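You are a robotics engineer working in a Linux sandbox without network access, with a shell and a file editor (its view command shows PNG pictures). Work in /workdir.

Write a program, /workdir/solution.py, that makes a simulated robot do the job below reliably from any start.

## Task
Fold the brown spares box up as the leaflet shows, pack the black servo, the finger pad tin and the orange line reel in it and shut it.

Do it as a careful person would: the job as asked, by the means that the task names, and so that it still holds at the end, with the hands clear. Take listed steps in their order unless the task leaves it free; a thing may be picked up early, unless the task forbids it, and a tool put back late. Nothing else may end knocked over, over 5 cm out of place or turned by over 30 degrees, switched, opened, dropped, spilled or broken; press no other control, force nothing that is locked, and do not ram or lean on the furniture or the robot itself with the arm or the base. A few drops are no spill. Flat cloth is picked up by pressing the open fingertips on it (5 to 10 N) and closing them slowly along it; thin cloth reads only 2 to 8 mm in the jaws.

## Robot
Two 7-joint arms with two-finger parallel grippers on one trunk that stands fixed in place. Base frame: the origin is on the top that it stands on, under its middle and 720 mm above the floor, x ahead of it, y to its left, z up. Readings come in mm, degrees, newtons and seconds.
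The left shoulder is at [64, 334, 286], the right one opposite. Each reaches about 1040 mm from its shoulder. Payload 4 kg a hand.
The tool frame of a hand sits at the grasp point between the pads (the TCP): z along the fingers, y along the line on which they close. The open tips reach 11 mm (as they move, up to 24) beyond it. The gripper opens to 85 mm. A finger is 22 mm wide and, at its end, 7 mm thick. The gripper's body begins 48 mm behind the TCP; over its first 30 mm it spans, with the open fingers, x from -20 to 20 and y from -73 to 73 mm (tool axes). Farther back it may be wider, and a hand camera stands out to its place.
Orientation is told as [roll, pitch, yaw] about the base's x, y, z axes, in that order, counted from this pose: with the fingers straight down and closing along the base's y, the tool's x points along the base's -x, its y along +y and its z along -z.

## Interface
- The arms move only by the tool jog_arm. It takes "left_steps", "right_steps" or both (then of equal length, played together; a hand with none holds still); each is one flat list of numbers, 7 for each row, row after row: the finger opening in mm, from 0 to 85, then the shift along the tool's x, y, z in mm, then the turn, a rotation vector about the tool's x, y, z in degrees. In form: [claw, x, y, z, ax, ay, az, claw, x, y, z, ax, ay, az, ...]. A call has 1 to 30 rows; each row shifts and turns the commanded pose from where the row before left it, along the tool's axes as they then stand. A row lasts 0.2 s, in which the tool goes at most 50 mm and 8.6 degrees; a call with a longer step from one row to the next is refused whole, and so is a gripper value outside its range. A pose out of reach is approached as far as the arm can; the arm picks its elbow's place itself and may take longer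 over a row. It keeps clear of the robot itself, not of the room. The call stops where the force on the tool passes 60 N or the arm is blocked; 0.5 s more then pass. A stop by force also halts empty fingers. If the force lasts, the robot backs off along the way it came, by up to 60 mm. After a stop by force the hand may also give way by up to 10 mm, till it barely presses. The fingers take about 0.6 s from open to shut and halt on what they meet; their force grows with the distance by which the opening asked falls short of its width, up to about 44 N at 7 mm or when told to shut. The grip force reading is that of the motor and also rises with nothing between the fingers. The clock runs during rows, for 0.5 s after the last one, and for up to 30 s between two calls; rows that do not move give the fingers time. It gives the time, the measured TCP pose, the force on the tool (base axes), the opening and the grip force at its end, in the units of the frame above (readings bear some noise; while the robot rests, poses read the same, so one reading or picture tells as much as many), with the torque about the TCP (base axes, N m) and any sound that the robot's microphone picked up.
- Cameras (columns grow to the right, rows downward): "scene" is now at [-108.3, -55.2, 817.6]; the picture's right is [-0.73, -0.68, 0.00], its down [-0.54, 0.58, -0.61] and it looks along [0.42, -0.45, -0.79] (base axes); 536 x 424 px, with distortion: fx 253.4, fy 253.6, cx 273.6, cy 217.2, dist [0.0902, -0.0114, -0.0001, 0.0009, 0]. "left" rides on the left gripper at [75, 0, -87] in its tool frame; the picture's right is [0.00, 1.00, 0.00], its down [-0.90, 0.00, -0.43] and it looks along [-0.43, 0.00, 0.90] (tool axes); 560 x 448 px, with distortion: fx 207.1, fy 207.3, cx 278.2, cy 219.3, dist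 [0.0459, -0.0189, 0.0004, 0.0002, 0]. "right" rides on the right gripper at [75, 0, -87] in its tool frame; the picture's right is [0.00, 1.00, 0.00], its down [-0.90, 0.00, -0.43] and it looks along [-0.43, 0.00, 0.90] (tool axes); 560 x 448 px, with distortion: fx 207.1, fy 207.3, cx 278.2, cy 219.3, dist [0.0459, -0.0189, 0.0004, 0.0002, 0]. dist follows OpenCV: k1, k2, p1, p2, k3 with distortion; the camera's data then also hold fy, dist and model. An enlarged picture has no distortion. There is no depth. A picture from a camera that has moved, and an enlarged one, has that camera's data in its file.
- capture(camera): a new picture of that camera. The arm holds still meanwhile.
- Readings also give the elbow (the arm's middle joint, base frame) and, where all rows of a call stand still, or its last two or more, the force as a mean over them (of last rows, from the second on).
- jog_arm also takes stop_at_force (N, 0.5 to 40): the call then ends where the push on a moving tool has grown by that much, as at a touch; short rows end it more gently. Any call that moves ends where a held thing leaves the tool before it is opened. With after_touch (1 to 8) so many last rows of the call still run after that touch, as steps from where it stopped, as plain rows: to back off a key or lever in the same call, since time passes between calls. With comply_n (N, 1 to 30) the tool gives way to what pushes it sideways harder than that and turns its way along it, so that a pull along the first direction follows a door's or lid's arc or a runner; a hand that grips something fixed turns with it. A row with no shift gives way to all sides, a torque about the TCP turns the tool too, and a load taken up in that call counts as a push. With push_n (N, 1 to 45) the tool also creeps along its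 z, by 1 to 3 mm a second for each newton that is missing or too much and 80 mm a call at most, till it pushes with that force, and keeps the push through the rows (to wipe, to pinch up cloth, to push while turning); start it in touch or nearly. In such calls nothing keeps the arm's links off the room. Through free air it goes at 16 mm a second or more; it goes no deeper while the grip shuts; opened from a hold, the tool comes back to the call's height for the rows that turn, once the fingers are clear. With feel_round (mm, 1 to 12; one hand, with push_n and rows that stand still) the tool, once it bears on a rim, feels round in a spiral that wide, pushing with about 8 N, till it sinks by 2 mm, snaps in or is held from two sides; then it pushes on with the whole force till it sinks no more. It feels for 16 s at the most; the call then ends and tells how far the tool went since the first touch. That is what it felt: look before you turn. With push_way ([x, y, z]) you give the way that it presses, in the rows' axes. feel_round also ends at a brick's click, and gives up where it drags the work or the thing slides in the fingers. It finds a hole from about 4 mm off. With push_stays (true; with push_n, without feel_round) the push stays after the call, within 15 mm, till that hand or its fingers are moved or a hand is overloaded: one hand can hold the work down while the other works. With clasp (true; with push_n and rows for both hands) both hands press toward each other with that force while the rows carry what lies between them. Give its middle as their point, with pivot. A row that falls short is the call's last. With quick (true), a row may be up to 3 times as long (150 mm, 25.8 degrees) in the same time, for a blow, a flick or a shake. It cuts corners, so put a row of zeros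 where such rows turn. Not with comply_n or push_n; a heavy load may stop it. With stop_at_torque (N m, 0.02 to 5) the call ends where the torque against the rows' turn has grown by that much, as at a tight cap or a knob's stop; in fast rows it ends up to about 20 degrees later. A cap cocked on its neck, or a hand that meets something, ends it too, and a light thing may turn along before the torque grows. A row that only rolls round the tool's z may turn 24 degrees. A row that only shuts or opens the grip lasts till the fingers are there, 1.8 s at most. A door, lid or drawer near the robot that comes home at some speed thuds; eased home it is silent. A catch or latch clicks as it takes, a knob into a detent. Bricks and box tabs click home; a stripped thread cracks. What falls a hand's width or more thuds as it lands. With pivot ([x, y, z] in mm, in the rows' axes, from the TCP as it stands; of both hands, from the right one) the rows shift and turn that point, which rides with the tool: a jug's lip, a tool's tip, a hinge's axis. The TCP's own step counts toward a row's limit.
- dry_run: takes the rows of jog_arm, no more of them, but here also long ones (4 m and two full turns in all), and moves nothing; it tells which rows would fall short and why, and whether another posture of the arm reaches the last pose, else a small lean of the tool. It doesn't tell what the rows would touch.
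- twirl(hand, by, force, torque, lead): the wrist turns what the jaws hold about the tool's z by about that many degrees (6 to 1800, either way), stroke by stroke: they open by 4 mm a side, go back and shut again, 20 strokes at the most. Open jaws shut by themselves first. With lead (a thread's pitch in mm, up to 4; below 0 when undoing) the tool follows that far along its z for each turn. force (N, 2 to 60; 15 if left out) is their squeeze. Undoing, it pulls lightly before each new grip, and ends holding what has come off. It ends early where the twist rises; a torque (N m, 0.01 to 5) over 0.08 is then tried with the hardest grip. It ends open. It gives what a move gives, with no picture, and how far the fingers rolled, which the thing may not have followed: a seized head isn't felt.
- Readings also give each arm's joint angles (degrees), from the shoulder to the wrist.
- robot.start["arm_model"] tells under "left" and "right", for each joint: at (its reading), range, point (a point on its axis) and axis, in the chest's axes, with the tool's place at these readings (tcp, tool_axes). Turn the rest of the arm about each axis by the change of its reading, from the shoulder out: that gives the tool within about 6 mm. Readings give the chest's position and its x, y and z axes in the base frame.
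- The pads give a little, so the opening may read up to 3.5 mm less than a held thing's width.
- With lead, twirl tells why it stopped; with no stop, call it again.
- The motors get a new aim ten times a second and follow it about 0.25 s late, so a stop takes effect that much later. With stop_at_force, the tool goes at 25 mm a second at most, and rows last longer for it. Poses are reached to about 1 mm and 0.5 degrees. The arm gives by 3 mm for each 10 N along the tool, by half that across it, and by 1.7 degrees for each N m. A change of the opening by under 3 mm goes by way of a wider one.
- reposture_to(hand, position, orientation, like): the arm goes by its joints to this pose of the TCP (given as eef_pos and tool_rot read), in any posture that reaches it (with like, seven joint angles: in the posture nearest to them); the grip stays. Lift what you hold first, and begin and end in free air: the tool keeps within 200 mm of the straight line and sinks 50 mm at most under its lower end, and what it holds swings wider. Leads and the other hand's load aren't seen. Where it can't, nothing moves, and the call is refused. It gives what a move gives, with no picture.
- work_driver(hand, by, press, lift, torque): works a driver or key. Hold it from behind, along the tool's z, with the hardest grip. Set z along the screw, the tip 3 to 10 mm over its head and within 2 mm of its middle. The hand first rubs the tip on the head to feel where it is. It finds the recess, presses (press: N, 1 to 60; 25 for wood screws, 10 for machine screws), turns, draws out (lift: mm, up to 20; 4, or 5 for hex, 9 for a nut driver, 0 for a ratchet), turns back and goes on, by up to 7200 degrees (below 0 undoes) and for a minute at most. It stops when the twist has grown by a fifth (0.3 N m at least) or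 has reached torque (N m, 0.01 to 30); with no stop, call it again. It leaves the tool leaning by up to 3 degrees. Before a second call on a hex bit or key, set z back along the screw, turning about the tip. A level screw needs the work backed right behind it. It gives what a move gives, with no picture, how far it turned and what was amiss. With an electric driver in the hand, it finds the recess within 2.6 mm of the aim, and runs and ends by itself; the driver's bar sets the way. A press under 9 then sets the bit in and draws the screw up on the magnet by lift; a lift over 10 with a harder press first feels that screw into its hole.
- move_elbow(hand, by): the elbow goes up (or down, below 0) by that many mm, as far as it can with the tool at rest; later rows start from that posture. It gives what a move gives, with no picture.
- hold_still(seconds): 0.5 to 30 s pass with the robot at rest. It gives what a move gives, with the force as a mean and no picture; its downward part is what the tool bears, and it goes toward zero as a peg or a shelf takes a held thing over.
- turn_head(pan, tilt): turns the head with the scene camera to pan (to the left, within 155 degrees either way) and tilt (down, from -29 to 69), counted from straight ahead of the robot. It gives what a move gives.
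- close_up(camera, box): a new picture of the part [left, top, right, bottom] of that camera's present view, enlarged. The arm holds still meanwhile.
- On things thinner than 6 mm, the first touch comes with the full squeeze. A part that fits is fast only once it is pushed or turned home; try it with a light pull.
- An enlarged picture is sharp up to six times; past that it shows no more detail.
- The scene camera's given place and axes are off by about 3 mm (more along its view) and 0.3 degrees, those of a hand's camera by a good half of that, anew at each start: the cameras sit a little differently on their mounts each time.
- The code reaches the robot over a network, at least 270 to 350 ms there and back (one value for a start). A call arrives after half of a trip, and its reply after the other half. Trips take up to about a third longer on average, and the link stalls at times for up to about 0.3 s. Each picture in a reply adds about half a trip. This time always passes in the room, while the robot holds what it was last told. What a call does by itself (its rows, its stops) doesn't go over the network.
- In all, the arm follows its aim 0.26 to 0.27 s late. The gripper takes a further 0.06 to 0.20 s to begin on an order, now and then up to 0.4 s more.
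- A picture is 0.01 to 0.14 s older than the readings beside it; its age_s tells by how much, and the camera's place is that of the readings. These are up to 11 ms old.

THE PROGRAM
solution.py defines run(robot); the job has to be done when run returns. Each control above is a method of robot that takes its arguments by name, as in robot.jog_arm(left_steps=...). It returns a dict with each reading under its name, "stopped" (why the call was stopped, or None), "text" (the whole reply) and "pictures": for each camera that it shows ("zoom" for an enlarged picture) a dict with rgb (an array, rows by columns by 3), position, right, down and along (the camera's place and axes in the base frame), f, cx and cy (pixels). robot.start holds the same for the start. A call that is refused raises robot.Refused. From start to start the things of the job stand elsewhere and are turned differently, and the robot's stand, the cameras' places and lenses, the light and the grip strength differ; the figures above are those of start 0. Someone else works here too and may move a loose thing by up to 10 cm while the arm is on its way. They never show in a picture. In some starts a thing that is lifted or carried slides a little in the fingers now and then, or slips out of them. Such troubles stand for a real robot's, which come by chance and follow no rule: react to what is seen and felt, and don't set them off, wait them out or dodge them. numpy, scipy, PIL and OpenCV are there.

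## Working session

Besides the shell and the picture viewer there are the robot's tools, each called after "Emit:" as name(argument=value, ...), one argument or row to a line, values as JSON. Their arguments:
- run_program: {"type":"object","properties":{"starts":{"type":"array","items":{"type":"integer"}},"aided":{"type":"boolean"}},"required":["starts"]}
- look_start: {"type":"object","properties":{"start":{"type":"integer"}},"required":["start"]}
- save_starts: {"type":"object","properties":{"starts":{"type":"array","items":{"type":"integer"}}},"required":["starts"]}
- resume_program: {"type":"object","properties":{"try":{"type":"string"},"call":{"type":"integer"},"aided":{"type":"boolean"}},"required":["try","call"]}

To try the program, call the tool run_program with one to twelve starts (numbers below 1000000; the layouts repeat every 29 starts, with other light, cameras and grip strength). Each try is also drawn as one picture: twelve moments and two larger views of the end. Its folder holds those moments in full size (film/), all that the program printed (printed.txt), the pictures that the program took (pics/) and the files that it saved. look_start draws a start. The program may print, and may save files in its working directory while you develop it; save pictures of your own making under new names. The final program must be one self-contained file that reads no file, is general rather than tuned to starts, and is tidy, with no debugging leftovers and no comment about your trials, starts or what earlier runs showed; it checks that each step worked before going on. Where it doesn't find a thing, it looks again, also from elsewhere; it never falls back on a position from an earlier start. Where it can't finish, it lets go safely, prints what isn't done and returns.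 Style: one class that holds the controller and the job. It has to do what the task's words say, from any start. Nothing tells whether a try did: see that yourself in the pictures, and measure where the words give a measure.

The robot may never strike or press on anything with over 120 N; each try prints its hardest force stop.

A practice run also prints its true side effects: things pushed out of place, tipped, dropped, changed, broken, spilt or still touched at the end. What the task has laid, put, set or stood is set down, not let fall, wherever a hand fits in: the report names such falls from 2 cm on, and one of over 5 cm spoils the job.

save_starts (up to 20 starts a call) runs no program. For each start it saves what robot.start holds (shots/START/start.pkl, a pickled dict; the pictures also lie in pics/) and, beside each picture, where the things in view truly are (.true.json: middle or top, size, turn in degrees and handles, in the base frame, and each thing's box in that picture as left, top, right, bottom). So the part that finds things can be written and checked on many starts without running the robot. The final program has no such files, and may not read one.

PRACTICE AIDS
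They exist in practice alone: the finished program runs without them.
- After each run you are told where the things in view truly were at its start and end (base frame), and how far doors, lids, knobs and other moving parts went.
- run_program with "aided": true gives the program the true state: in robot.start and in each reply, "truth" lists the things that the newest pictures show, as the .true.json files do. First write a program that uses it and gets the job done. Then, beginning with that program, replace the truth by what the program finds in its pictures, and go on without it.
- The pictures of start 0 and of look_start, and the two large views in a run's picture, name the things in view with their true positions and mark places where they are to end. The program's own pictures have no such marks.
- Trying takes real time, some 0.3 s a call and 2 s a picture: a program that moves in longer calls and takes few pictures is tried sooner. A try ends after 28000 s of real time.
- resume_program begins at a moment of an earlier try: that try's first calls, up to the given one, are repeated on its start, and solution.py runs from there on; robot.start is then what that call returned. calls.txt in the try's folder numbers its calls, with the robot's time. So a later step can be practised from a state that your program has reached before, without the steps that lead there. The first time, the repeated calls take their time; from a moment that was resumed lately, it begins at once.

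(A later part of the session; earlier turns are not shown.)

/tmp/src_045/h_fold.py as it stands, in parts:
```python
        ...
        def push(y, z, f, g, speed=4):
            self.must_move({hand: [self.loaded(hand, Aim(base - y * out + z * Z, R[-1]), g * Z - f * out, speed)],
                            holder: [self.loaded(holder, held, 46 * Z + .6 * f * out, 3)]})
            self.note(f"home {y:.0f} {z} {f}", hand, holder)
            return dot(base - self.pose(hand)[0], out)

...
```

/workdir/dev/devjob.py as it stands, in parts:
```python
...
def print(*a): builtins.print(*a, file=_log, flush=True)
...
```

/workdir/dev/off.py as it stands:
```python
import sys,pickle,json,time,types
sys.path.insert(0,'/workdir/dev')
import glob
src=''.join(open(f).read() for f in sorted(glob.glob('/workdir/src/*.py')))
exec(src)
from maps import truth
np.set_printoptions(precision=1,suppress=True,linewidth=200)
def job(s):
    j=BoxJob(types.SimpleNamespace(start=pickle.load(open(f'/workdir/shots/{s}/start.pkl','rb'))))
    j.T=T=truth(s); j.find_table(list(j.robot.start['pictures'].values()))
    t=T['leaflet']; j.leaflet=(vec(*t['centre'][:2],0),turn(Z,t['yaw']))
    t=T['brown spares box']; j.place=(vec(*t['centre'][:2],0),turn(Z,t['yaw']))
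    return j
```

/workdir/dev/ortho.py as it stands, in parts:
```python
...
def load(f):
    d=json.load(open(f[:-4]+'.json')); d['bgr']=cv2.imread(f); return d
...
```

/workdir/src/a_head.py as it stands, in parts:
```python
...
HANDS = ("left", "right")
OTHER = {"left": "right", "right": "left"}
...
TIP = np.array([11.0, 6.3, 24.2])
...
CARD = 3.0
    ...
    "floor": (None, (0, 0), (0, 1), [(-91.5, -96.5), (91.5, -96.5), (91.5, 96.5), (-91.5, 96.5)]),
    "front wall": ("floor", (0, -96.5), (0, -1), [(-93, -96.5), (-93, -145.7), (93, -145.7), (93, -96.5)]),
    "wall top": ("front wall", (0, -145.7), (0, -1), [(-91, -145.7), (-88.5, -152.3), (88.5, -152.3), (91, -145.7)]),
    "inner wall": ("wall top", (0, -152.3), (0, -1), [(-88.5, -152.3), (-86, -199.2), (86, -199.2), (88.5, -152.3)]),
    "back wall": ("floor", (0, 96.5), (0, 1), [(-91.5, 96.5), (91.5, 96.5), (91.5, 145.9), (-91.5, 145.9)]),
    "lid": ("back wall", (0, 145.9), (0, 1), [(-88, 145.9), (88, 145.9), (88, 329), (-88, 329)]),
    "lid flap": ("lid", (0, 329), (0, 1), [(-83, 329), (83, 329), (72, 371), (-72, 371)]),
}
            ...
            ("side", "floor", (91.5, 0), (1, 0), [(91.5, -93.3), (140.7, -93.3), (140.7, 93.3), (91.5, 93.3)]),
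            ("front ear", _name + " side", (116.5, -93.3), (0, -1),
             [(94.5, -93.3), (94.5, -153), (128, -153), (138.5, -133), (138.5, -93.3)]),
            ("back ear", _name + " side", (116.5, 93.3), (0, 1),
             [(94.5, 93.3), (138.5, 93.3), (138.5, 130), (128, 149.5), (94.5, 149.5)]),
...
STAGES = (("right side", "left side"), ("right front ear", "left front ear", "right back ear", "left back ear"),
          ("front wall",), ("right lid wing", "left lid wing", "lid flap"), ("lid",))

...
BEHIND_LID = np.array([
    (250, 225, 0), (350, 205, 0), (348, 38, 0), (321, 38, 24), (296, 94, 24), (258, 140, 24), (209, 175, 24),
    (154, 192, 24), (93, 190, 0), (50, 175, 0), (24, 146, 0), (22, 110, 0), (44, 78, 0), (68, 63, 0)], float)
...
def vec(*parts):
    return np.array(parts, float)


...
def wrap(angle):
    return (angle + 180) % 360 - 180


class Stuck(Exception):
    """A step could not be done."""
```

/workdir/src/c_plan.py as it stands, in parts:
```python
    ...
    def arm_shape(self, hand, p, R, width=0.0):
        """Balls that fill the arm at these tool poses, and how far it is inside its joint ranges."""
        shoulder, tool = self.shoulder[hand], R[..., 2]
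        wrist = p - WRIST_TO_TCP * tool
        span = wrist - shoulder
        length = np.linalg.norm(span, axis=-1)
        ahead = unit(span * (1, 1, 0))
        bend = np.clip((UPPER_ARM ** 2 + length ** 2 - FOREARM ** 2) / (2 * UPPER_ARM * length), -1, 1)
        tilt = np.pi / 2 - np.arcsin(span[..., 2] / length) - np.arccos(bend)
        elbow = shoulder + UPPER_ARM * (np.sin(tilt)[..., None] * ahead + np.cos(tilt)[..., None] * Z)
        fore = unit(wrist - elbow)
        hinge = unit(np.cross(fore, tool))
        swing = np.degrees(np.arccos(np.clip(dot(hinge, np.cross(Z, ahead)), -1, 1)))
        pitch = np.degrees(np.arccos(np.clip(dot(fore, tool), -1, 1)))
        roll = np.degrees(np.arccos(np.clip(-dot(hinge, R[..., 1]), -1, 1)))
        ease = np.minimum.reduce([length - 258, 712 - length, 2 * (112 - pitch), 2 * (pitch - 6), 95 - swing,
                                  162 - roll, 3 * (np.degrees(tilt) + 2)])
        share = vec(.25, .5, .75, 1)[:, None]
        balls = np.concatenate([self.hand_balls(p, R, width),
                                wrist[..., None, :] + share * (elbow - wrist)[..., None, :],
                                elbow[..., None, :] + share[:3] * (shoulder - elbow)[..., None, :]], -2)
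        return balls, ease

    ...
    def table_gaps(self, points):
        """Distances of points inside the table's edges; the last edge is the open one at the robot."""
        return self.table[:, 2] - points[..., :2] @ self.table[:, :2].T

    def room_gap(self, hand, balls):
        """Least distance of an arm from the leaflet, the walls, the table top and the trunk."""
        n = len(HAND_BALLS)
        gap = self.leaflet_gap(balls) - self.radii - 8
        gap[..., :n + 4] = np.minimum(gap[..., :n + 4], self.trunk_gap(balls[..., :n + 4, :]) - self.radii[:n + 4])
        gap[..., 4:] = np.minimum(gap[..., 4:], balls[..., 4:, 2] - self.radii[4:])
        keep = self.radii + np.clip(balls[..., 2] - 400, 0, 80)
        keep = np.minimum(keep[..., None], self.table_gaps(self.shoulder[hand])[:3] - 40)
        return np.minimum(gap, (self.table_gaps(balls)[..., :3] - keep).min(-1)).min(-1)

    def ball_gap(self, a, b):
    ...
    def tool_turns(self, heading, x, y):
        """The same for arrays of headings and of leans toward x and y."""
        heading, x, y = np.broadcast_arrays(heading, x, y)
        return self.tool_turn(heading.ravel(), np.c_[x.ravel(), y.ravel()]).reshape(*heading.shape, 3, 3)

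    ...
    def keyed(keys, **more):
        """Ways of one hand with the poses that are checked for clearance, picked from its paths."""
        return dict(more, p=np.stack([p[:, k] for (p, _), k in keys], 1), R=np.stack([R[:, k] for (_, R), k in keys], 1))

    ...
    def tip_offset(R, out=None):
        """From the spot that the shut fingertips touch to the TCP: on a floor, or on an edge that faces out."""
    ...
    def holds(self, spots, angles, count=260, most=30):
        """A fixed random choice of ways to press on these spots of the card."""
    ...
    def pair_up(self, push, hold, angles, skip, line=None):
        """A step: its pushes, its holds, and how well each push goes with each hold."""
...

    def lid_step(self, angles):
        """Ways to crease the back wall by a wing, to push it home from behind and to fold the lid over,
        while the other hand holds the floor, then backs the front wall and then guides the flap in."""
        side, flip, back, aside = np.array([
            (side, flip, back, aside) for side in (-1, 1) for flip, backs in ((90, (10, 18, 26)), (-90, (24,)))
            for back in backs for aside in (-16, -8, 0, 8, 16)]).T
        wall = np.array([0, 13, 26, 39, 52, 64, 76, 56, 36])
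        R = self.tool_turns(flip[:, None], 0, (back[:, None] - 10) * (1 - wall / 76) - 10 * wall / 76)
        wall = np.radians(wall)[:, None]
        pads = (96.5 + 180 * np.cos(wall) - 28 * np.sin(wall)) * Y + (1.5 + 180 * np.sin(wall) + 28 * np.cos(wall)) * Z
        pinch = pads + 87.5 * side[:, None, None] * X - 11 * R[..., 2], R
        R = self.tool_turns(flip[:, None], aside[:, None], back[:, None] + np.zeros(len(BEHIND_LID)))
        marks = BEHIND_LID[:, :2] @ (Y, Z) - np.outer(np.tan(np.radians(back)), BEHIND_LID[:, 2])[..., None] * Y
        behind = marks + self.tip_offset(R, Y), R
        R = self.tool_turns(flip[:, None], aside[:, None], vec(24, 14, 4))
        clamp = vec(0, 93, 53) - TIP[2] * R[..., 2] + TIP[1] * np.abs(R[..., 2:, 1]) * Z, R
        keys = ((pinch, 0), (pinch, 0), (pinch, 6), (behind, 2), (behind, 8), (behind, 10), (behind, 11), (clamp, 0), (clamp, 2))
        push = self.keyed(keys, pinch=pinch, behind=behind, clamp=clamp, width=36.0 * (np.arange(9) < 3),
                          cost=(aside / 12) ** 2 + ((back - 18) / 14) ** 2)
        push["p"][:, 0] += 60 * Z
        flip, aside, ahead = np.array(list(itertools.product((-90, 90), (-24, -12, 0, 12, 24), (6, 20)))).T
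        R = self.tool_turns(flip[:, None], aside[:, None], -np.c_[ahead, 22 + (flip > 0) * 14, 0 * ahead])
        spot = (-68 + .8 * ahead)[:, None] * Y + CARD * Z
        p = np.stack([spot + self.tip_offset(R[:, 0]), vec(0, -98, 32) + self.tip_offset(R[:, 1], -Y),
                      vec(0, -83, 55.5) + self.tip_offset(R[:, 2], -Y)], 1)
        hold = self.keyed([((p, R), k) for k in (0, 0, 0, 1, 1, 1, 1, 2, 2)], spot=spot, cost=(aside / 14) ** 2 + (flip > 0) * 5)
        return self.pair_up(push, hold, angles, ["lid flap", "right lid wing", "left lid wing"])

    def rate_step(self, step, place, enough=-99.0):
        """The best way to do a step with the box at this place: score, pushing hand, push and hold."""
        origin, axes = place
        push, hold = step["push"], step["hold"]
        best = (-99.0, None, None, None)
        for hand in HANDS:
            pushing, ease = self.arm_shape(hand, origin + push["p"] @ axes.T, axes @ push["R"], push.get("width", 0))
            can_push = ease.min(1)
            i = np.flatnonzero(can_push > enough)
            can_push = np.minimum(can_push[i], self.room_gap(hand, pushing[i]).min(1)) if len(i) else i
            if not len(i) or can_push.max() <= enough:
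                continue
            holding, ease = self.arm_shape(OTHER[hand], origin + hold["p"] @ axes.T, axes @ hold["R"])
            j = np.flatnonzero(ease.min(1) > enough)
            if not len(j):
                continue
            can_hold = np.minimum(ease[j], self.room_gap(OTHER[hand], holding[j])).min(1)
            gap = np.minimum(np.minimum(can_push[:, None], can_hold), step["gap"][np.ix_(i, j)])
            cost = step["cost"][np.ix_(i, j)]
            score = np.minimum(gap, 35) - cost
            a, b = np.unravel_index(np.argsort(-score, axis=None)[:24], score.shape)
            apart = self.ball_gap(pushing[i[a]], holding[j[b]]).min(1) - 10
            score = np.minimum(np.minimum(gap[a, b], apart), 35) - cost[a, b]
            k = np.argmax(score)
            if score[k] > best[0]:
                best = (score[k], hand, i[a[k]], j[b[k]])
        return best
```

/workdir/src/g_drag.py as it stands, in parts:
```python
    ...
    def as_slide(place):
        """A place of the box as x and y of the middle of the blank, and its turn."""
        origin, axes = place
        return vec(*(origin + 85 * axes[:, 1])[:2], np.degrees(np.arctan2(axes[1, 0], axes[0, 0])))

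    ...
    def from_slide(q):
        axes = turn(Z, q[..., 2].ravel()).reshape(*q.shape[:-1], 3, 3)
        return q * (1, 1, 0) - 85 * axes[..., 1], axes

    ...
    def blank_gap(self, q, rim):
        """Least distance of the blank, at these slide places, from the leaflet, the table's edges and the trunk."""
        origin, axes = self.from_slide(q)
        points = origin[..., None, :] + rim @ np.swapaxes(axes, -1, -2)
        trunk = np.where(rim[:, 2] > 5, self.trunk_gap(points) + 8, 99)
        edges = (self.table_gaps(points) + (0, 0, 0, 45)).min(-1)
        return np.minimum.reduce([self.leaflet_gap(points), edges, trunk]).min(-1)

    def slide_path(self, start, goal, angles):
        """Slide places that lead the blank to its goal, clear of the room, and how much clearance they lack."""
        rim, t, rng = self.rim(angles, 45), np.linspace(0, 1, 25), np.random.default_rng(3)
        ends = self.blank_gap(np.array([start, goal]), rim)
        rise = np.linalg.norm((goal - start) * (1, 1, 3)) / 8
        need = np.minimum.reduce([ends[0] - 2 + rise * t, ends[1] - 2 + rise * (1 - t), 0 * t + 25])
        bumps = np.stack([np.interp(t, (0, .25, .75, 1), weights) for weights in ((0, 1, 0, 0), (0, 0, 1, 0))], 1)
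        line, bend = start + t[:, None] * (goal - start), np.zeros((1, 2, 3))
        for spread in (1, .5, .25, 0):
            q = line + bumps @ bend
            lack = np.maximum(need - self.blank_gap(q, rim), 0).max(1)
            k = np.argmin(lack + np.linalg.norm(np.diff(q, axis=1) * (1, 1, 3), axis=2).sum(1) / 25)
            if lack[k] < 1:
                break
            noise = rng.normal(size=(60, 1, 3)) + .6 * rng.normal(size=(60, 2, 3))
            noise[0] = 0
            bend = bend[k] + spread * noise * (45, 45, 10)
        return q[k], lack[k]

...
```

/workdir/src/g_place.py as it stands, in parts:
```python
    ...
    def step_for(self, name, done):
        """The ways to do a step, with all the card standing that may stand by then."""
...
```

View /tmp/a.png

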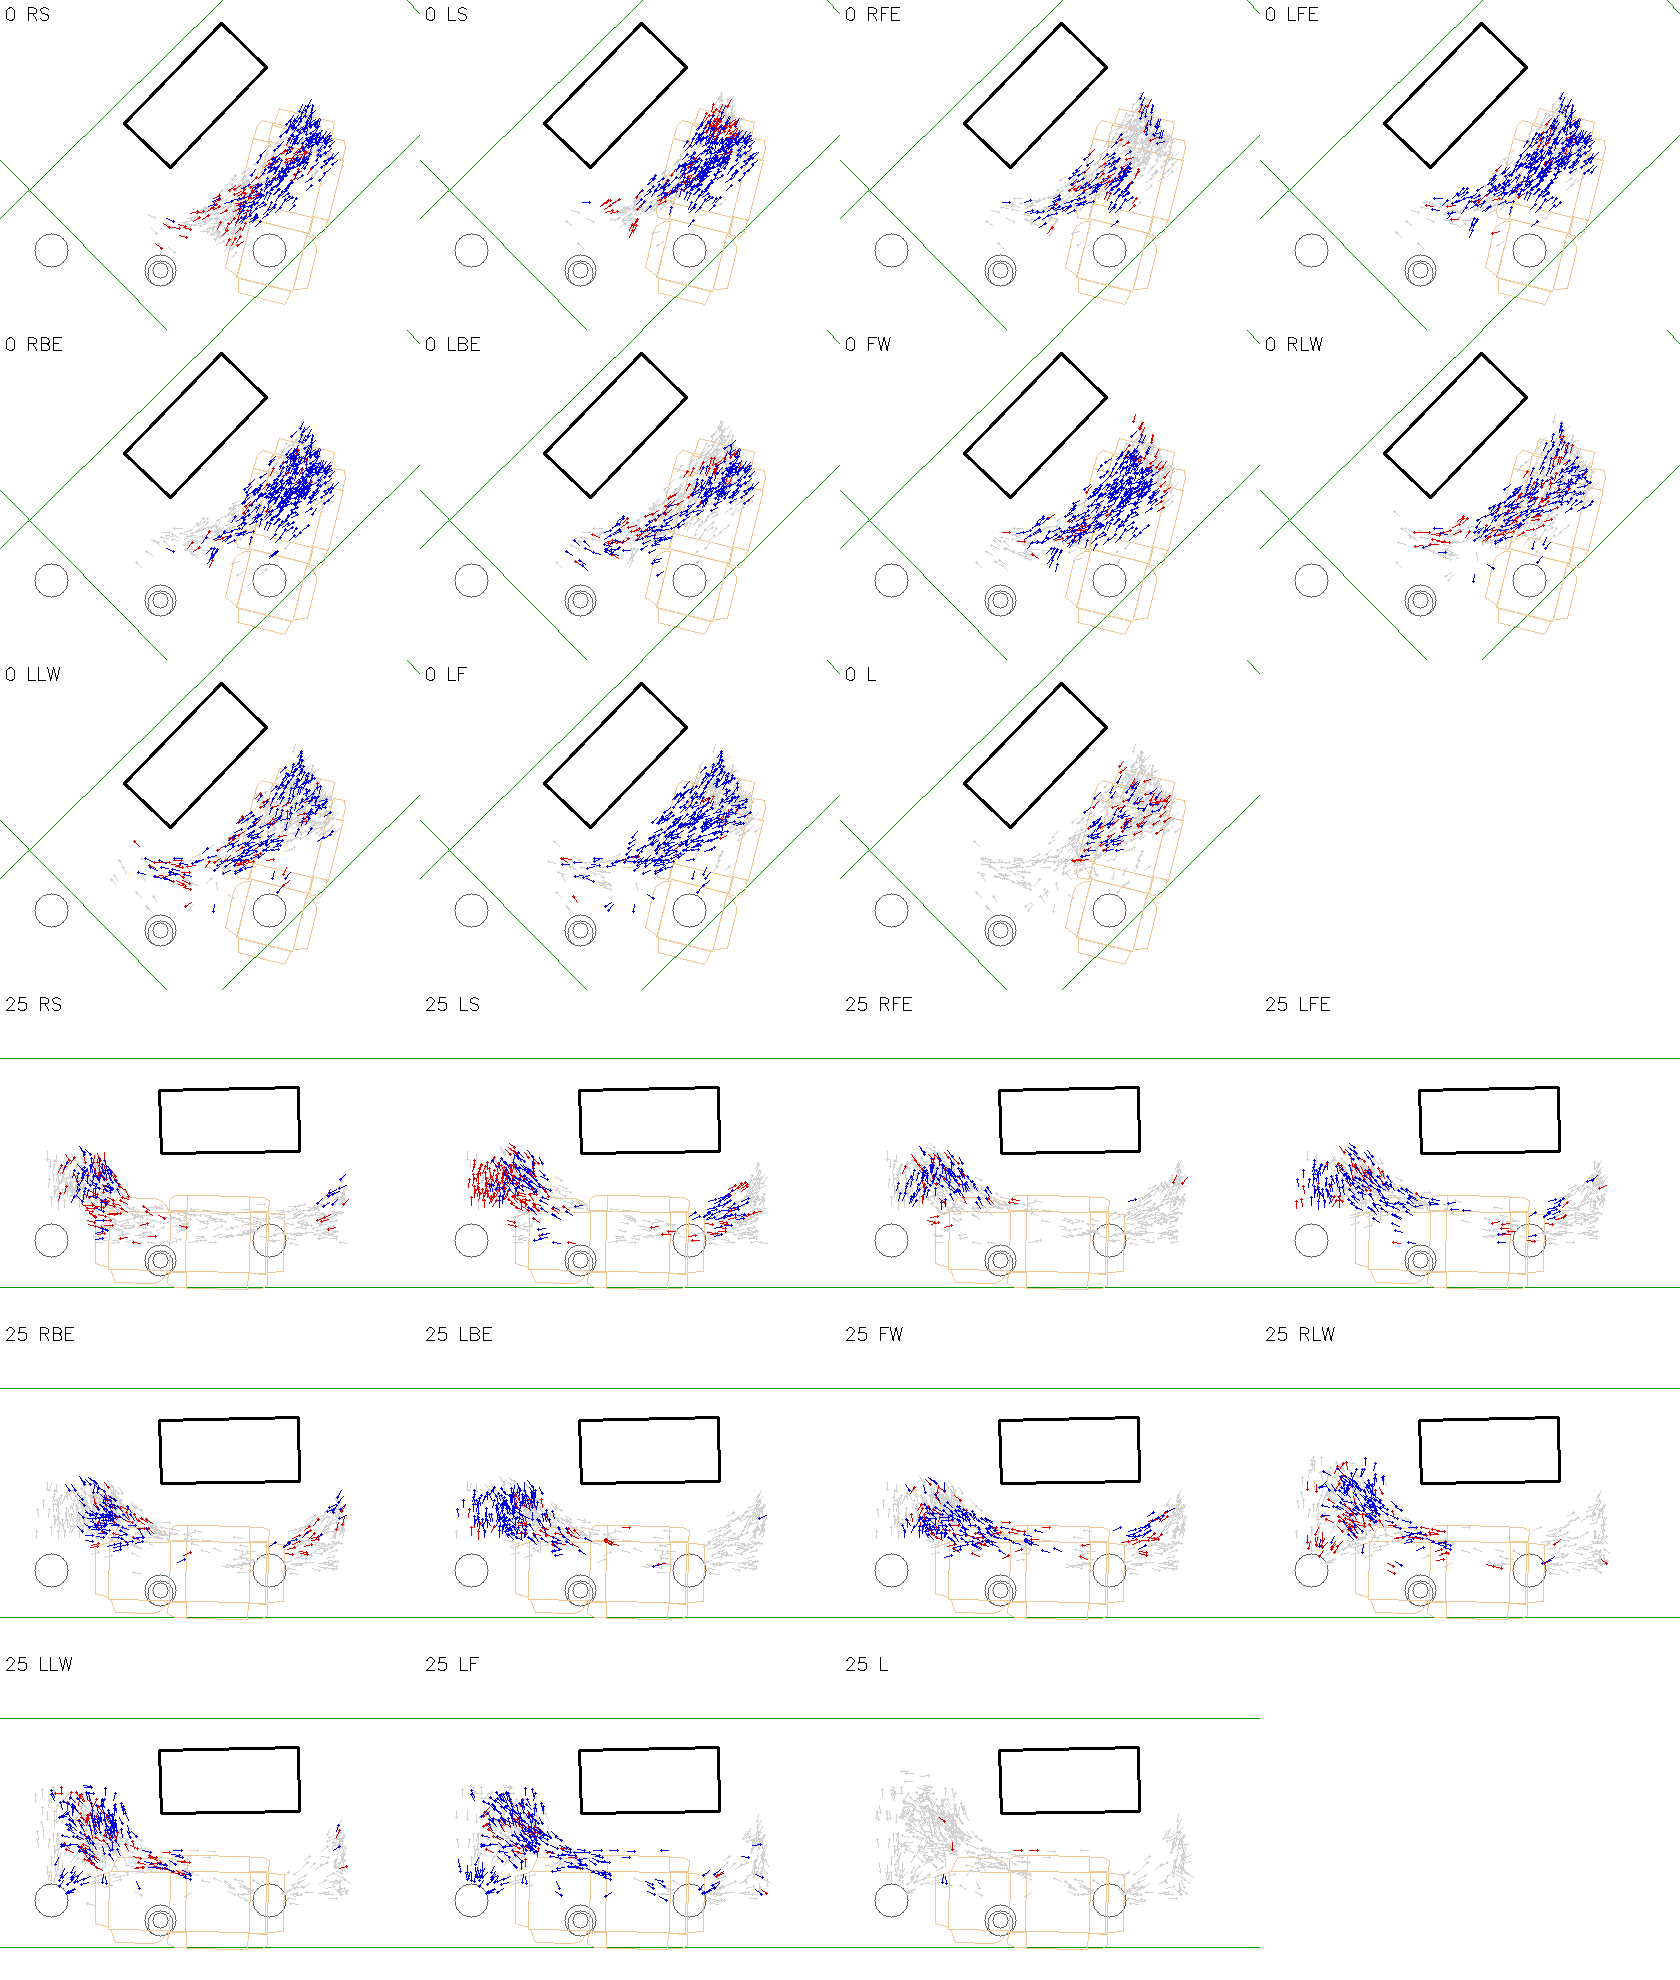

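```bash
cd /workdir; cat > /tmp/d.py <<'E'
import sys,time; sys.path.insert(0,'/workdir/dev')
from off import *
s=int(sys.argv[1]); j=job(s); st=j.step_for(sys.argv[2],['x']); push,hold=st['push'],st['hold']
print('pair gap max per push',st['gap'].max(1).round()); print('per hold',st['gap'].max(0).round())
for q in eval(sys.argv[3]):
    o,A=j.from_slide(vec(*q)); print('place',q,j.rate_step(st,(o,A)))
    for h in HANDS:
        b,e=j.arm_shape(h,o+push['p']@A.T,A@push['R'],push.get('width',0)); r=j.room_gap(h,b)
        sc=np.minimum(e,r).min(1); 
        for i in np.argsort(-sc)[:2]: print(' push',h,i,'ease',e[i].round().astype(int),'room',r[i].round().astype(int),'gap',st['gap'][i].max().round())
        b,e=j.arm_shape(OTHER[h],o+hold['p']@A.T,A@hold['R']); r=j.room_gap(OTHER[h],b)
        sc=np.minimum(e,r).min(1); i=np.argmax(sc); print(' hold',OTHER[h],i,'ease',e[i,[0,3,8]].round().astype(int),'room',r[i,[0,3,8]].round().astype(int),'gap',st['gap'][:,i].max().round())
E
python /tmp/d.py 0 lid "[(330,-330,40),(400,-380,40),(280,-270,40)]"; python /tmp/d.py 25 lid "[(220,50,0),(300,150,-30),(300,150,40)]"
```

```text
pair gap max per push [71. 75. 75. 75. 71. 71. 75. 75. 75. 71. 71. 75. 75. 75. 71. 65. 54. 44. 54. 65. 71. 75. 75. 75. 71. 71. 75. 75. 75. 71. 71. 75. 75. 75. 71. 65. 54. 44. 54. 65.]
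per hold [75. 75. 73. 73. 70. 70. 73. 73. 75. 75. 64. 64. 48. 48. 36. 36. 48. 48. 64. 64.]
place (330, -330, 40) (np.float64(-37.71450745513221), 'left', np.int64(27), np.int64(4))
 push left 24 ease [ -3  -3 -38   5 -11 -10 -11  -9 -14] room [ 68  48 117  26 113 129 131  75  79] gap 71.0
 push left 25 ease [  1   2 -38  54  16  -8  -2  33 -12] room [ 67  47 117   0  96 120 111  34  79] gap 71.0
 hold right 4 ease [55 86 60] room [36 65 88] gap 70.0
 push right 39 ease [34 22 51 25 33 54 56 38 67] room [ 66  45 117  33 147 172 136  75  79] gap 65.0
 push right 24 ease [47 20 32 71 33 56 59 46 61] room [ 68  48 117  26 159 174 138  75  79] gap 71.0
 hold left 8 ease [-154 -287 -154] room [26 39 53] gap 75.0
place (400, -380, 40) (-99.0, None, None, None)
 push left 24 ease [  -7   -7 -114   -3  -17  -71  -66  -14  -32] room [ 56  36 105  66 134 104  91  75  76] gap 71.0
 push left 25 ease [  -5   -4 -114   49  -23  -73  -68   20  -79] room [ 55  35 105  65 128 132 133  75  79] gap 71.0
 hold right 4 ease [76 67 79] room [36 65 88] gap 70.0
 push right 39 ease [47 32 75 30 46 57 53 47 77] room [ 54  34 105  64 171 163 136  75  79] gap 65.0
 push right 24 ease [52 27 26 68 52 47 49 47 51] room [ 56  36 105  66 173 165 138  75  79] gap 71.0
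 hold left 8 ease [-235 -368 -235] room [26 28 40] gap 75.0
place (280, -270, 40) (np.float64(-19.457209682879846), 'left', np.int64(23), np.int64(5))
 push left 24 ease [  0   0  -6   9 -12 -13 -15   5 -18] room [ 66  47 109  -9  99 114 116  75  79] gap 71.0
 push left 4 ease [ 19  19 -19   9 -12 -13 -15   5 -18] room [ 45  45  32  -9  99 114 116  75  79] gap 71.0
 hold right 4 ease [38 83 47] room [36 65 88] gap 70.0
 push right 24 ease [50 24 38 81 27 46 60 48 61] room [ 66  47 109  -9 123 154 138  75  79] gap 71.0
 push right 34 ease [72 51 38 89 37 51 61 48 61] room [ 71  47 109 -13 117 141 136  75  79] gap 71.0
 hold left 8 ease [ -76 -209  -76] room [26 42 58] gap 75.0
pair gap max per push [71. 75. 75. 75. 71. 71. 75. 75. 75. 71. 71. 75. 75. 75. 71. 65. 54. 44. 54. 65. 71. 75. 75. 75. 71. 71. 75. 75. 75. 71. 71. 75. 75. 75. 71. 65. 54. 44. 54. 65.]
per hold [75. 75. 73. 73. 70. 70. 73. 73. 75. 75. 64. 64. 48. 48. 36. 36. 48. 48. 64. 64.]
place (220, 50, 0) (np.float64(3.3504702798541555), 'left', np.int64(24), np.int64(9))
 push left 24 ease [33 12 17  8 36 40 44 33 46] room [74 48 55 15 77 79 67 75 69] gap 71.0
 push left 29 ease [21  1 17 17 29 54 57 33 46] room [ 64  48  55 -25  69  81  68  75  69] gap 71.0
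 hold right 8 ease [63 43 52] room [20 31 38] gap 75.0
 push right 0 ease [95 91 52 -6 77 73 72 75 66] room [ -3  -3  78  -3 108  98  77  65  74] gap 71.0
 push right 20 ease [77 86 77 -6 77 73 72 75 66] room [108  48  55  -3 108  98  77  65  74] gap 71.0
 hold left 4 ease [75 66 77] room [36 65 73] gap 70.0
place (300, 150, -30) (np.float64(-5.231757057955599), 'left', np.int64(24), np.int64(1))
 push left 24 ease [69 49 56 93 61 72 76 72 76] room [74 48 65 14 64 74 67 75 79] gap 71.0
 push left 4 ease [32 11  0 93 61 72 76 72 76] room [34 32 43 14 64 74 67 75 79] gap 71.0
 hold right 0 ease [48  9 32] room [26  0 54] gap 75.0
 push right 3 ease [ -35  -28   92 -159   45   76   87   29   86] room [ 66  48  89  29 104  84  77  78  83] gap 75.0
 push right 23 ease [ -28  -20   94 -159   45   76   87   29   86] room [ 76  48  65  29 104  84  77  78  83] gap 75.0
 hold left 4 ease [41 78 52] room [36 55 79] gap 70.0
place (300, 150, 40) (np.float64(-63.9652344076058), 'right', np.int64(1), np.int64(9))
 push left 24 ease [-35 -62   5 -79  16  30  35 -32  41] room [ 40  31  76 -82  57  73  79  63  79] gap 71.0
 push left 23 ease [ -35  -62    5 -113    3   17   21  -58   27] room [ 40  31  76 -75  51  74  82  76  83] gap 75.0
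 hold right 8 ease [65 53 54] room [-21 -59 -22] gap 75.0
 push right 2 ease [ 95  90  82 -27  66  85  85  75  91] room [-45 -45 132 -50 114  88  79  76  85] gap 75.0
 push right 22 ease [ -6   2  67 -27  66  85  85  75  91] room [ 73  48  97 -50 114  88  79  76  85] gap 75.0
 hold left 8 ease [71 49 69] room [-21 -59 -22] gap 75.0
```

```bash
cd /workdir; python - <<'E'
import pickle
s=pickle.load(open('shots/0/start.pkl','rb')); print(s['arm_model']['left']['range']); print(s['arm_model']['right']['range']); print([k for k in s])
E
cat runs/045*/log.txt | cut -c1-230
```

```text
[[-175.0, 175.0], [-126.0, 126.0], [-175.0, 175.0], [2.0, 145.0], [-175.0, 175.0], [-117.0, 117.0], [-175.0, 175.0]]
[[-175.0, 175.0], [-126.0, 126.0], [-175.0, 175.0], [2.0, 145.0], [-175.0, 175.0], [-117.0, 117.0], [-175.0, 175.0]]
['stopped', 'text', 'time', 'left_eef_pos', 'left_tool_rot', 'left_wrist_force', 'left_wrist_torque', 'left_gripper_width', 'left_grip_force', 'left_joint angles', 'left_elbow', 'right_eef_pos', 'right_tool_rot', 'right_wrist_force', 'right_wrist_torque', 'right_gripper_width', 'right_grip_force', 'right_joint angles', 'right_elbow', 'chest position', 'chest axes', 'head pan, tilt', 'pictures', 'arm_model']
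235 573 poke 8: l tip[ -0.8 -93.8  52. ] e[ 0 -2  6] F[-4  1 14] | LBE89 WT83 IW96 heard: click, click
236 575 poke 16: l tip[ -0.6 -93.6  51.4] e[ 0 -4 12] F[-1  0 21] | WT88 IW91
237 576 poke 26: l tip[ -0.6 -93.6  51.1] e[ 1 -7 19] F[-2  2 29] | WT91 IW88
238 577 off: l tip[  0.6 -94.   97.9] e[ 1 -1 -4] F[ 0 -1 -1] | 
  plan 8 left push x [ 0.   1.  -0.1] z [ 0.  -0.1 -1. ] [ 87.5 278.  100.4] hold [  0.  -63.2   3. ] x [-0.  -1.  -0.1] z [ 0.   0.1 -1. ]
243 597 raised: l tip[ 88.8 119.5 172.1] e[1 4 2] F[ 1  6 12] | BW80 lid-4 RLW90 LF52
245 601 let go: l tip[ 85.8 224.5 114.8] e[-2 -1 -2] F[-1 -1  0] w30.1/0.0 | lid7 RLW91
246 605 behind: l tip[  3.9 360.   41. ] e[ 4  1 -2] F[0 1 0] r tip[   0.9 -108.8   35.8] e[ 1 -1  0] F[ 0 -1  0] | 
247 610 raise 9: l tip[  1.  104.7 191.3] e[ 1  1 -4] F[ 0  1 -1] r tip[   0.7 -108.8   35.8] e[ 1 -1  0] F[0 0 0] | BW77 lid18
248 612 raise 10: l tip[  1.7  61.6 175.6] e[ 2  1 -4] F[-1  0  0] r tip[   0.8 -108.9   35.8] e[ 1 -1  0] F[0 0 0] | BW90 lid20
249 613 raise 11: l tip[  0.9  36.6 147.4] e[ 1  2 -4] F[-1  1  1] r tip[   0.7 -108.8   35.8] e[ 1 -1  0] F[ 0 -1  0] | lid35
250 615 raise 12: l tip[  1.   36.1 111.2] e[ 1  3 -4] F[1 0 2] r tip[   0.7 -108.8   35.8] e[ 1 -1  0] F[1 0 0] | lid48
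251 616 raise 13: l tip[-0.2 56.  79.3] e[ 0  1 -4] F[-1  1  2] r tip[   0.7 -108.8   35.8] e[ 1 -1  0] F[0 0 0] | lid59
252 617 raise 14: l tip[ 1.1 81.  64.7] e[ 1  2 -3] F[1 0 4] r tip[   0.7 -108.8   35.8] e[ 1 -1  0] F[-1  1  0] | lid58
253 619 clamp 6: l tip[ 1.  92.4 53.7] e[2 0 3] F[-2  0 13] r tip[   0.7 -108.8   35.9] e[ 1 -1  0] F[0 0 0] | BW87 lid76
254 621 clamp 28: l tip[ 0.9 93.  53.5] e[ 4 -2 14] F[ 0  1 34] r tip[   0.7 -108.8   35.9] e[ 1 -1  0] F[0 0 0] | lid78
255 623 holder out: l tip[ 1.  93.  53.5] e[ 4 -3 14] F[-1  0 34] r tip[   0.5 -143.1   56.7] e[1 1 0] F[ 0  0 -2] | LLW101
256 625 tuck 20: r tip[   0.3 -111.3   56. ] e[ 0  2 -1] F[-1  0  0] | lid76 LF74
257 626 tuck 10: r tip[   0.8 -101.8   57.2] e[1 1 0] F[ 0 -1  0] | LF88
258 628 tuck 0: r tip[  0.8 -94.9  58. ] e[ 1 -2  1] F[-2 -9  2] | lid77 LF95 | box [0. 0.] 0.0 2
259 629 lower 1: l tip[ 1.3 94.8 54. ] e[ 4  0 14] F[ 0  8 36] r tip[  0.9 -95.8  56.6] e[ 1 -3  0] F[ 0 -9 -2] |  | box [0. 1.] 0.0 1
260 630 lower 2: l tip[ 1.5 94.9 54.6] e[ 4  0 15] F[-1  7 36] r tip[  0.9 -95.7  56.5] e[ 1 -3 -1] F[ 0 -9 -1] |  | box [0. 1.] 0.0 1
261 632 lower 3: l tip[ 1.7 92.6 51.6] e[ 4 -3 12] F[ 1 -1 31] r tip[   0.4 -117.4   56.5] e[ 0  0 -1] F[ 0  1 -1] | lid91 LF88
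262 636 press: l tip[ 1.5 92.4 51.6] e[ 4 -3 12] F[ 1  0 29] r tip[ -0.1 -71.1  49.6] e[ 1  1 -1] F[1 0 1] | lid94 LF86
264 641 done: l tip[  1.1  94.4 103.2] e[ 0  2 -3] F[0 0 0] r tip[ -0.5 -71.3 104.4] e[0 0 0] F[0 0 0] |  | box [-0.  3.] 0.0 
265 652 later: |  | box [-0.  3.] 0.0 
268 653 end: |  | box [-0.  3.] 0.0 
```

```bash
cd /workdir; python - <<'E'
p='src/c_plan.py'; s=open(p).read()
a=s.index('    def lid_step(self, angles):'); b=s.index('    def rate_step(')
s=s[:a]+'''    def back_step(self, angles):
        """Ways to pinch a wing and to raise the lid by it, which creases the back wall."""
        side, flip, back = np.array(list(itertools.product((-1, 1), (90, -90), (-8, 4, 16)))).T
        side, flip, back, late = [np.repeat(a, 3) for a in (side, flip, back)] + [np.tile((-16, -4, 8), len(side))]
        wall = np.array([0, 13, 26, 39, 52, 64, 76, 56, 36])
        R = self.tool_turns(flip[:, None], 0, back[:, None] + (late - back)[:, None] * wall / 76)
        wall = np.radians(wall)[:, None]
        pads = (96.5 + 180 * np.cos(wall) - 28 * np.sin(wall)) * Y + (1.5 + 180 * np.sin(wall) + 28 * np.cos(wall)) * Z
        path = pads + 87.5 * side[:, None, None] * X - 11 * R[..., 2], R
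        push = self.keyed([(path, k) for k in (0, 0, 3, 6)], path=path, width=36.0,
                          cost=((back - late - 18) / 12) ** 2 + ((back - 6) / 12) ** 2)
        push["p"][:, 0] += 60 * Z
        hold = self.holds([(x, -60, CARD) for x in (-40, 0, 40)], angles, 120, 24)
        return self.pair_up(push, hold, angles, ["right lid wing", "left lid wing"])

    def lid_step(self, angles):
        """Ways to push the back wall home from behind and to fold the lid over,
        while the other hand backs the front wall and then guides the flap in."""
        heading, back, aside = np.array([
            (heading, back, aside) for heading in (62, 90, 118, -90) for back in ((10, 18, 26) if heading > 0 else (24,))
            for aside in (-20, -10, 0, 10, 20)]).T
        R = self.tool_turns(heading[:, None], aside[:, None], back[:, None] + np.zeros(len(BEHIND_LID)))
        marks = BEHIND_LID[:, :2] @ (Y, Z) - np.outer(np.tan(np.radians(back)), BEHIND_LID[:, 2])[..., None] * Y
        behind = marks + self.tip_offset(R, Y), R
        R = self.tool_turns(heading[:, None], aside[:, None], vec(24, 14, 4))
        clamp = vec(0, 93, 53) - TIP[2] * R[..., 2] + TIP[1] * np.abs(R[..., 2:, 1]) * Z, R
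        keys = [(behind, k) for k in (0, 1, 7, 9, 10)] + [(clamp, 0), (clamp, 2)]
        push = self.keyed(keys, behind=behind, clamp=clamp,
                          cost=(aside / 11) ** 2 + ((back - 18) / 14) ** 2 + 4 * (np.abs(heading) != 90))
        heading, aside = np.array(list(itertools.product((-90, 90), (-24, -12, 0, 12, 24)))).T
        R = self.tool_turns(heading[:, None], aside[:, None], np.outer(-22 - 14 * (heading > 0), (1, 0)))
        front = vec((0, -98, 32), (0, -83, 55.5)) + self.tip_offset(R, -Y), R
        hold = self.keyed([(front, k) for k in (0, 0, 0, 0, 0, 1, 1)], cost=(aside / 14) ** 2 + (heading > 0) * 5)
        return self.pair_up(push, hold, {**angles, "back wall": 0}, ["lid flap", "right lid wing", "left lid wing"])

'''+s[b:]
s=s.replace("162 - roll","165 - roll")
open(p,'w').write(s)
p='src/a_head.py'; s=open(p).read()
s=s.replace('''("right lid wing", "left lid wing", "lid flap"), ("lid",))''','''("right lid wing", "left lid wing", "lid flap"), ("back wall",), ("lid",))''')
s=s.replace("(250, 225, 0), (350, 205, 0),","(350, 180, 0),")
open(p,'w').write(s)
E
cat > src/g_place.py <<'E'

    # ------------------------------------------------------------------ choosing where to work

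    def step_for(self, name, done):
        """The ways to do a step, with all the card standing that may stand by then."""
        key = name, bool(done)
        if key not in self.steps:
            stage = next(k for k, names in enumerate(STAGES) if name in names)
            angles = self.angles_after([other for names in STAGES[:stage + 1] for other in names if other != name and done])
            build = {"front wall": self.front_step, "back wall": self.back_step, "lid": self.lid_step}
            self.steps[key] = build[name](angles) if name in build else (self.ear_step if "ear" in name else self.flap_step)(name, angles)
        return self.steps[key]

    @staticmethod
    def angles_after(done):
        """The angles at which the panels stand after these steps."""
        angles = {}
        for name in done:
            if "side" in name:
                angles.update({name.replace("side", ear): -41 for ear in ("front ear", "back ear")})
            if name == "front wall":
                angles.update({"wall top": 90, "inner wall": 90})
            if name == "lid":
                angles.update({"back wall": 90, "lid flap": 90})
            angles[name] = {"lid flap": 57, "back wall": 22}.get(name, 90)
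        return angles

    @staticmethod
    def next_steps(done):
        """The steps of which any may come next."""
        return next(([name for name in names if name not in done] for names in STAGES if set(names) - set(done)), [])

    def score_at(self, name, q, done):
        """How well a step can be done at a slide place; below zero it cannot."""
        key = (name, bool(done), *q.round(1))
        if key not in self.scores:
            rim = self.rim(self.angles_after(done + [name] * (name != "lid")), 60)
            free = self.blank_gap(q, rim) > 8
            self.scores[key] = self.rate_step(self.step_for(name, done), self.from_slide(q), 0.0)[0] if free else -99.0
        return self.scores[key]

    def steps_at(self, q, done, enough):
        """The steps that can be done in a row at a slide place, and the least of their scores."""
        names, least = [], 35.0
        while True:
            name = next((n for n in self.next_steps(done + names) if self.score_at(n, q, done + names) >= enough), None)
            if name is None:
                return names, least
            least = min(least, self.score_at(name, q, done + names))
            names.append(name)

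    def candidates(self, now, done):
        """Slide places near both arms where the blank is clear of the room, the nearer ones likelier first.

        While all is flat the blank can only be shifted, not turned.
        """
        rng = np.random.default_rng(4)
        q = rng.uniform((40, -620, -180), (620, 480, 180), (40000 if done else 4000, 3))
        q[:, 2] = q[:, 2] if done else now[2]
        q = q[np.maximum(*(np.linalg.norm(q[:, :2] - s[:2], axis=1) for s in self.shoulder.values())) < 880]
        luck, rim = rng.uniform(.4, 1, len(q)), self.rim(self.angles_after(done), 60)
        for part in (rim[::13], rim[::4], rim):
            free = self.blank_gap(q, part) > 20
            q, luck = q[free], luck[free]
        return q[np.argsort(self.travel(now, q) * luck)]

    @staticmethod
    def travel(a, b):
        """How far the blank's ends go between two slide places."""
        return np.hypot(np.linalg.norm((b - a)[..., :2], axis=-1), 3 * wrap((b - a)[..., 2]))

    def find_place(self, now, done):
        """Where to do the next steps: the slide path to that place, and those steps."""
        found, rng, rim = [], np.random.default_rng(5), self.rim(self.angles_after(done), 60)

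        def consider(q):
            for enough in (8.0, 1.0):
                names, least = self.steps_at(q, done, enough)
                if names:
                    travel = self.travel(now, q)
                    worth = 12 * len(names) + min(least, 20) - 40 * (least < 8) + min(self.blank_gap(q, rim), 40) / 5
                    found.append((worth - travel / 30 - 10 * (travel > 0), q, names))
                    found.sort(key=lambda entry: -entry[0])
                    return

        begun = len(self.scores)
        for q in [now, *self.candidates(now, done)]:
            consider(q)
            if found and len(self.scores) - begun > (450 if found[0][0] > 10 else 1200):
                break
        for _ in range(40 if found else 0):
            q = found[rng.integers(min(3, len(found)))][1] + rng.normal(size=3) * (18, 18, 6 * bool(done))
            if self.blank_gap(q, rim) > 20:
                consider(q)
        for _, q, names in found[:8] + found[8::10]:
            path, lack = self.slide_path(now, q, self.angles_after(done))
            if lack < 8:
                return path, names
        raise Stuck("no place was found where both hands reach the " + self.next_steps(done)[0])

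    def plan_work(self):
        """The slide paths and the steps at the end of each, for all that is left to do."""
        plan, q, done = [], self.as_slide(self.place), list(self.done)
        while self.next_steps(done):
            path, names = self.find_place(q, done)
            plan.append((path, names))
            q, done = path[-1], done + names
        return plan
E
python - <<'E'
p='/workdir/src/g_drag.py'; s=open(p).read()
s=s.replace('''        rim, t, rng = self.rim(angles, 45), np.linspace(0, 1, 25), np.random.default_rng(3)
''','''        rim, t, rng = self.rim(angles, 45), np.linspace(0, 1, 25), np.random.default_rng(3)
        goal = vec(*goal[:2], start[2] + wrap(goal[2] - start[2]))
''').replace("(45, 45, 10)","(45, 45, 10 * bool(angles))")
open(p,'w').write(s)
E
cat > /tmp/p.py <<'E'
import sys,time; sys.path.insert(0,'/workdir/dev')
import os; os.environ['OMP_NUM_THREADS']='1'; os.environ['OPENBLAS_NUM_THREADS']='1'
from off import *
SH=lambda n: ''.join(w[0] for w in n.split()).upper()
for s in eval(sys.argv[1]):
    j=job(s); t=time.time(); out=f"{s}: {j.as_slide(j.place).round().astype(int).tolist()}"
    q,done=j.as_slide(j.place),[]
    try:
        while j.next_steps(done):
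            path,names=j.find_place(q,done); q=path[-1]; least=min(j.score_at(n,q,done+names[:k]) for k,n in enumerate(names)); done+=names
            out+=f" > {q.round().astype(int).tolist()}{','.join(map(SH,names))}({least:.0f})"
    except Stuck as e: out+=f" FAIL {e!r}"
    print(out.replace(', ',','),f"{time.time()-t:.0f}s",flush=True)
E
(python /tmp/p.py "[0,25,17,10,19,11]" > /tmp/o1 2>&1 &  python /tmp/p.py "[27,6,12,1,24,15]" > /tmp/o2 2>&1; wait); cat /tmp/o1 /tmp/o2
```

```text
0: [192,-374,76] > [308,-384,76]RS,LS,LFE,RBE,LBE(15) > [325,-375,39]RFE,FW,RLW,LF(15) > [256,-336,15]LLW,BW,L(18) 31s
25: [55,-89,-1] > [55,-89,-1]RS(26) > [154,-383,20]LS,RFE,LFE,RBE(10) FAIL Stuck('no place was found where both hands reach the left back ear') 36s
17: [234,370,17] > [208,207,17]RS,LS,RFE,RBE(11) > [301,146,19]LFE,LBE,FW,LLW,LF(12) > [268,-32,1]RLW,BW,L(18) 42s
10: [228,-340,56] > [228,-340,56]RS,LS,RFE,LFE,RBE(15) > [369,-343,64]LBE,FW,RLW,LLW,LF,BW,L(9) 28s
19: [223,-386,77] FAIL Stuck('no place was found where both hands reach the right side') 0s
11: [150,-142,29] > [252,-298,29]RS,LS,RFE,LFE,RBE(17) > [371,-350,62]LBE,FW,RLW,LLW,LF,BW,L(12) 27s
27: [193,-375,76] > [377,-379,76]RS,LS,RFE,LFE,RBE,LBE,FW,RLW,LLW(11) > [384,-338,61]LF,BW,L(20) 22s
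6: [182,-236,71] > [357,-352,71]RS,LS,RFE,LFE,RBE,LBE,FW,RLW,LLW(12) > [375,-335,60]LF,BW,L(21) 27s
12: [130,-191,75] > [347,-332,75]RS,LS,RFE,LFE,RBE,LBE,FW,RLW,LLW(12) > [389,-328,69]LF,BW,L(20) 28s
1: [157,167,17] > [203,-1,17]RS,LS,RFE,RBE(17) > [282,-79,34]LFE,LBE,FW,RLW,LF(14) > [275,-22,6]LLW,BW,L(20) 53s
24: [160,-188,59] > [209,-291,59]RS,LS,RFE,LFE,RBE(17) > [369,-343,64]LBE,FW,RLW,LLW,LF,BW,L(12) 30s
15: [159,-178,78] > [400,-352,78]RS,LS,RFE,LFE,RBE,LBE,FW,RLW,LLW(11) > [406,-323,70]LF,BW,L(22) 28s
```

```bash
cd /workdir; python - <<'E'
p='src/c_plan.py'; s=open(p).read()
s=s.replace('''        keep = self.radii + np.clip(balls[..., 2] - 400, 0, 80)
        keep = np.minimum(keep[..., None], self.table_gaps(self.shoulder[hand])[:3] - 40)
        return np.minimum(gap, (self.table_gaps(balls)[..., :3] - keep).min(-1)).min(-1)
''','''        keep, edges = self.radii + np.clip(balls[..., 2] - 400, 0, 80), self.table_gaps(balls)
        keep = np.minimum(keep[..., None], self.table_gaps(self.shoulder[hand])[:3] - 40)
        gap[..., 0] = np.minimum(gap[..., 0], np.where(balls[..., 0, 2] < 20, edges[..., 0, 3], 99))
        return np.minimum(gap, (edges[..., :3] - keep).min(-1)).min(-1)
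''').replace('''the walls, the table top and the trunk."""''','''the walls, the table top and the trunk.

        Fingertips that work at the table's level also have to be inside its open edge.
        """''')
open(p,'w').write(s)
p='src/g_drag.py'; s=open(p).read()
s=s.replace("(0, 0, 0, 45)","(0, 0, 0, 80)")
open(p,'w').write(s)
p='src/g_place.py'; s=open(p).read()
s=s.replace('''    def find_place(self, now, done):
        """Where to do the next steps: the slide path to that place, and those steps."""''','''    def places(self, now, done):
        """Choices of where to do the next steps, the best first: the slide path to that place, and those steps."""''')
a=s.index("        for _, q, names in found[:8]")
s=s[:a]+'''        offered = []
        for _, q, names in found[:8] + found[8::6]:
            if len(offered) < 3 and all(self.travel(q, other) > 250 for other in offered):
                path, lack = self.slide_path(now, q, self.angles_after(done))
                if lack < 8:
                    offered.append(q)
                    yield path, names

    def plan_work(self, now, done, effort):
        """The slide paths and the steps at the end of each, for all that is left to do; None if there is no way."""
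        if not self.next_steps(done):
            return []
        for path, names in self.places(now, done):
            rest = self.plan_work(path[-1], done + names, effort)
            if rest is not None:
                return [(path, names)] + rest
            if len(self.scores) > effort:
                break
        return None
'''
open(p,'w').write(s)
E
cat > /tmp/p.py <<'E'
import sys,time; sys.path.insert(0,'/workdir/dev')
import os; os.environ['OMP_NUM_THREADS']='1'; os.environ['OPENBLAS_NUM_THREADS']='1'
from off import *
SH=lambda n: ''.join(w[0] for w in n.split()).upper()
for s in eval(sys.argv[1]):
    j=job(s); t=time.time(); out=f"{s}: {j.as_slide(j.place).round().astype(int).tolist()}"
    q,done=j.as_slide(j.place),[]
    plan=j.plan_work(q,[],12000); pickle.dump(plan,open(f'/tmp/plan{s}.pkl','wb'))
    for path,names in plan or []:
        q=path[-1]; least=min(j.score_at(n,q,done+names[:k]) for k,n in enumerate(names)); done+=names
        out+=f" > {q.round().astype(int).tolist()}{','.join(map(SH,names))}({least:.0f})"
    print(out.replace(', ',','),'' if plan else 'FAIL',f"{time.time()-t:.0f}s",flush=True)
E
(python /tmp/p.py "[25,19]+list(range(0,29,2))" > /tmp/o1 2>&1 &  python /tmp/p.py "[s for s in range(1,29,2) if s not in (25,19)]" > /tmp/o2 2>&1; wait); cat /tmp/o1 /tmp/o2
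```

```text
Still running in the background as job /tmp/bash_jobs.1000/31642a5e6296 (pid 6421).
```

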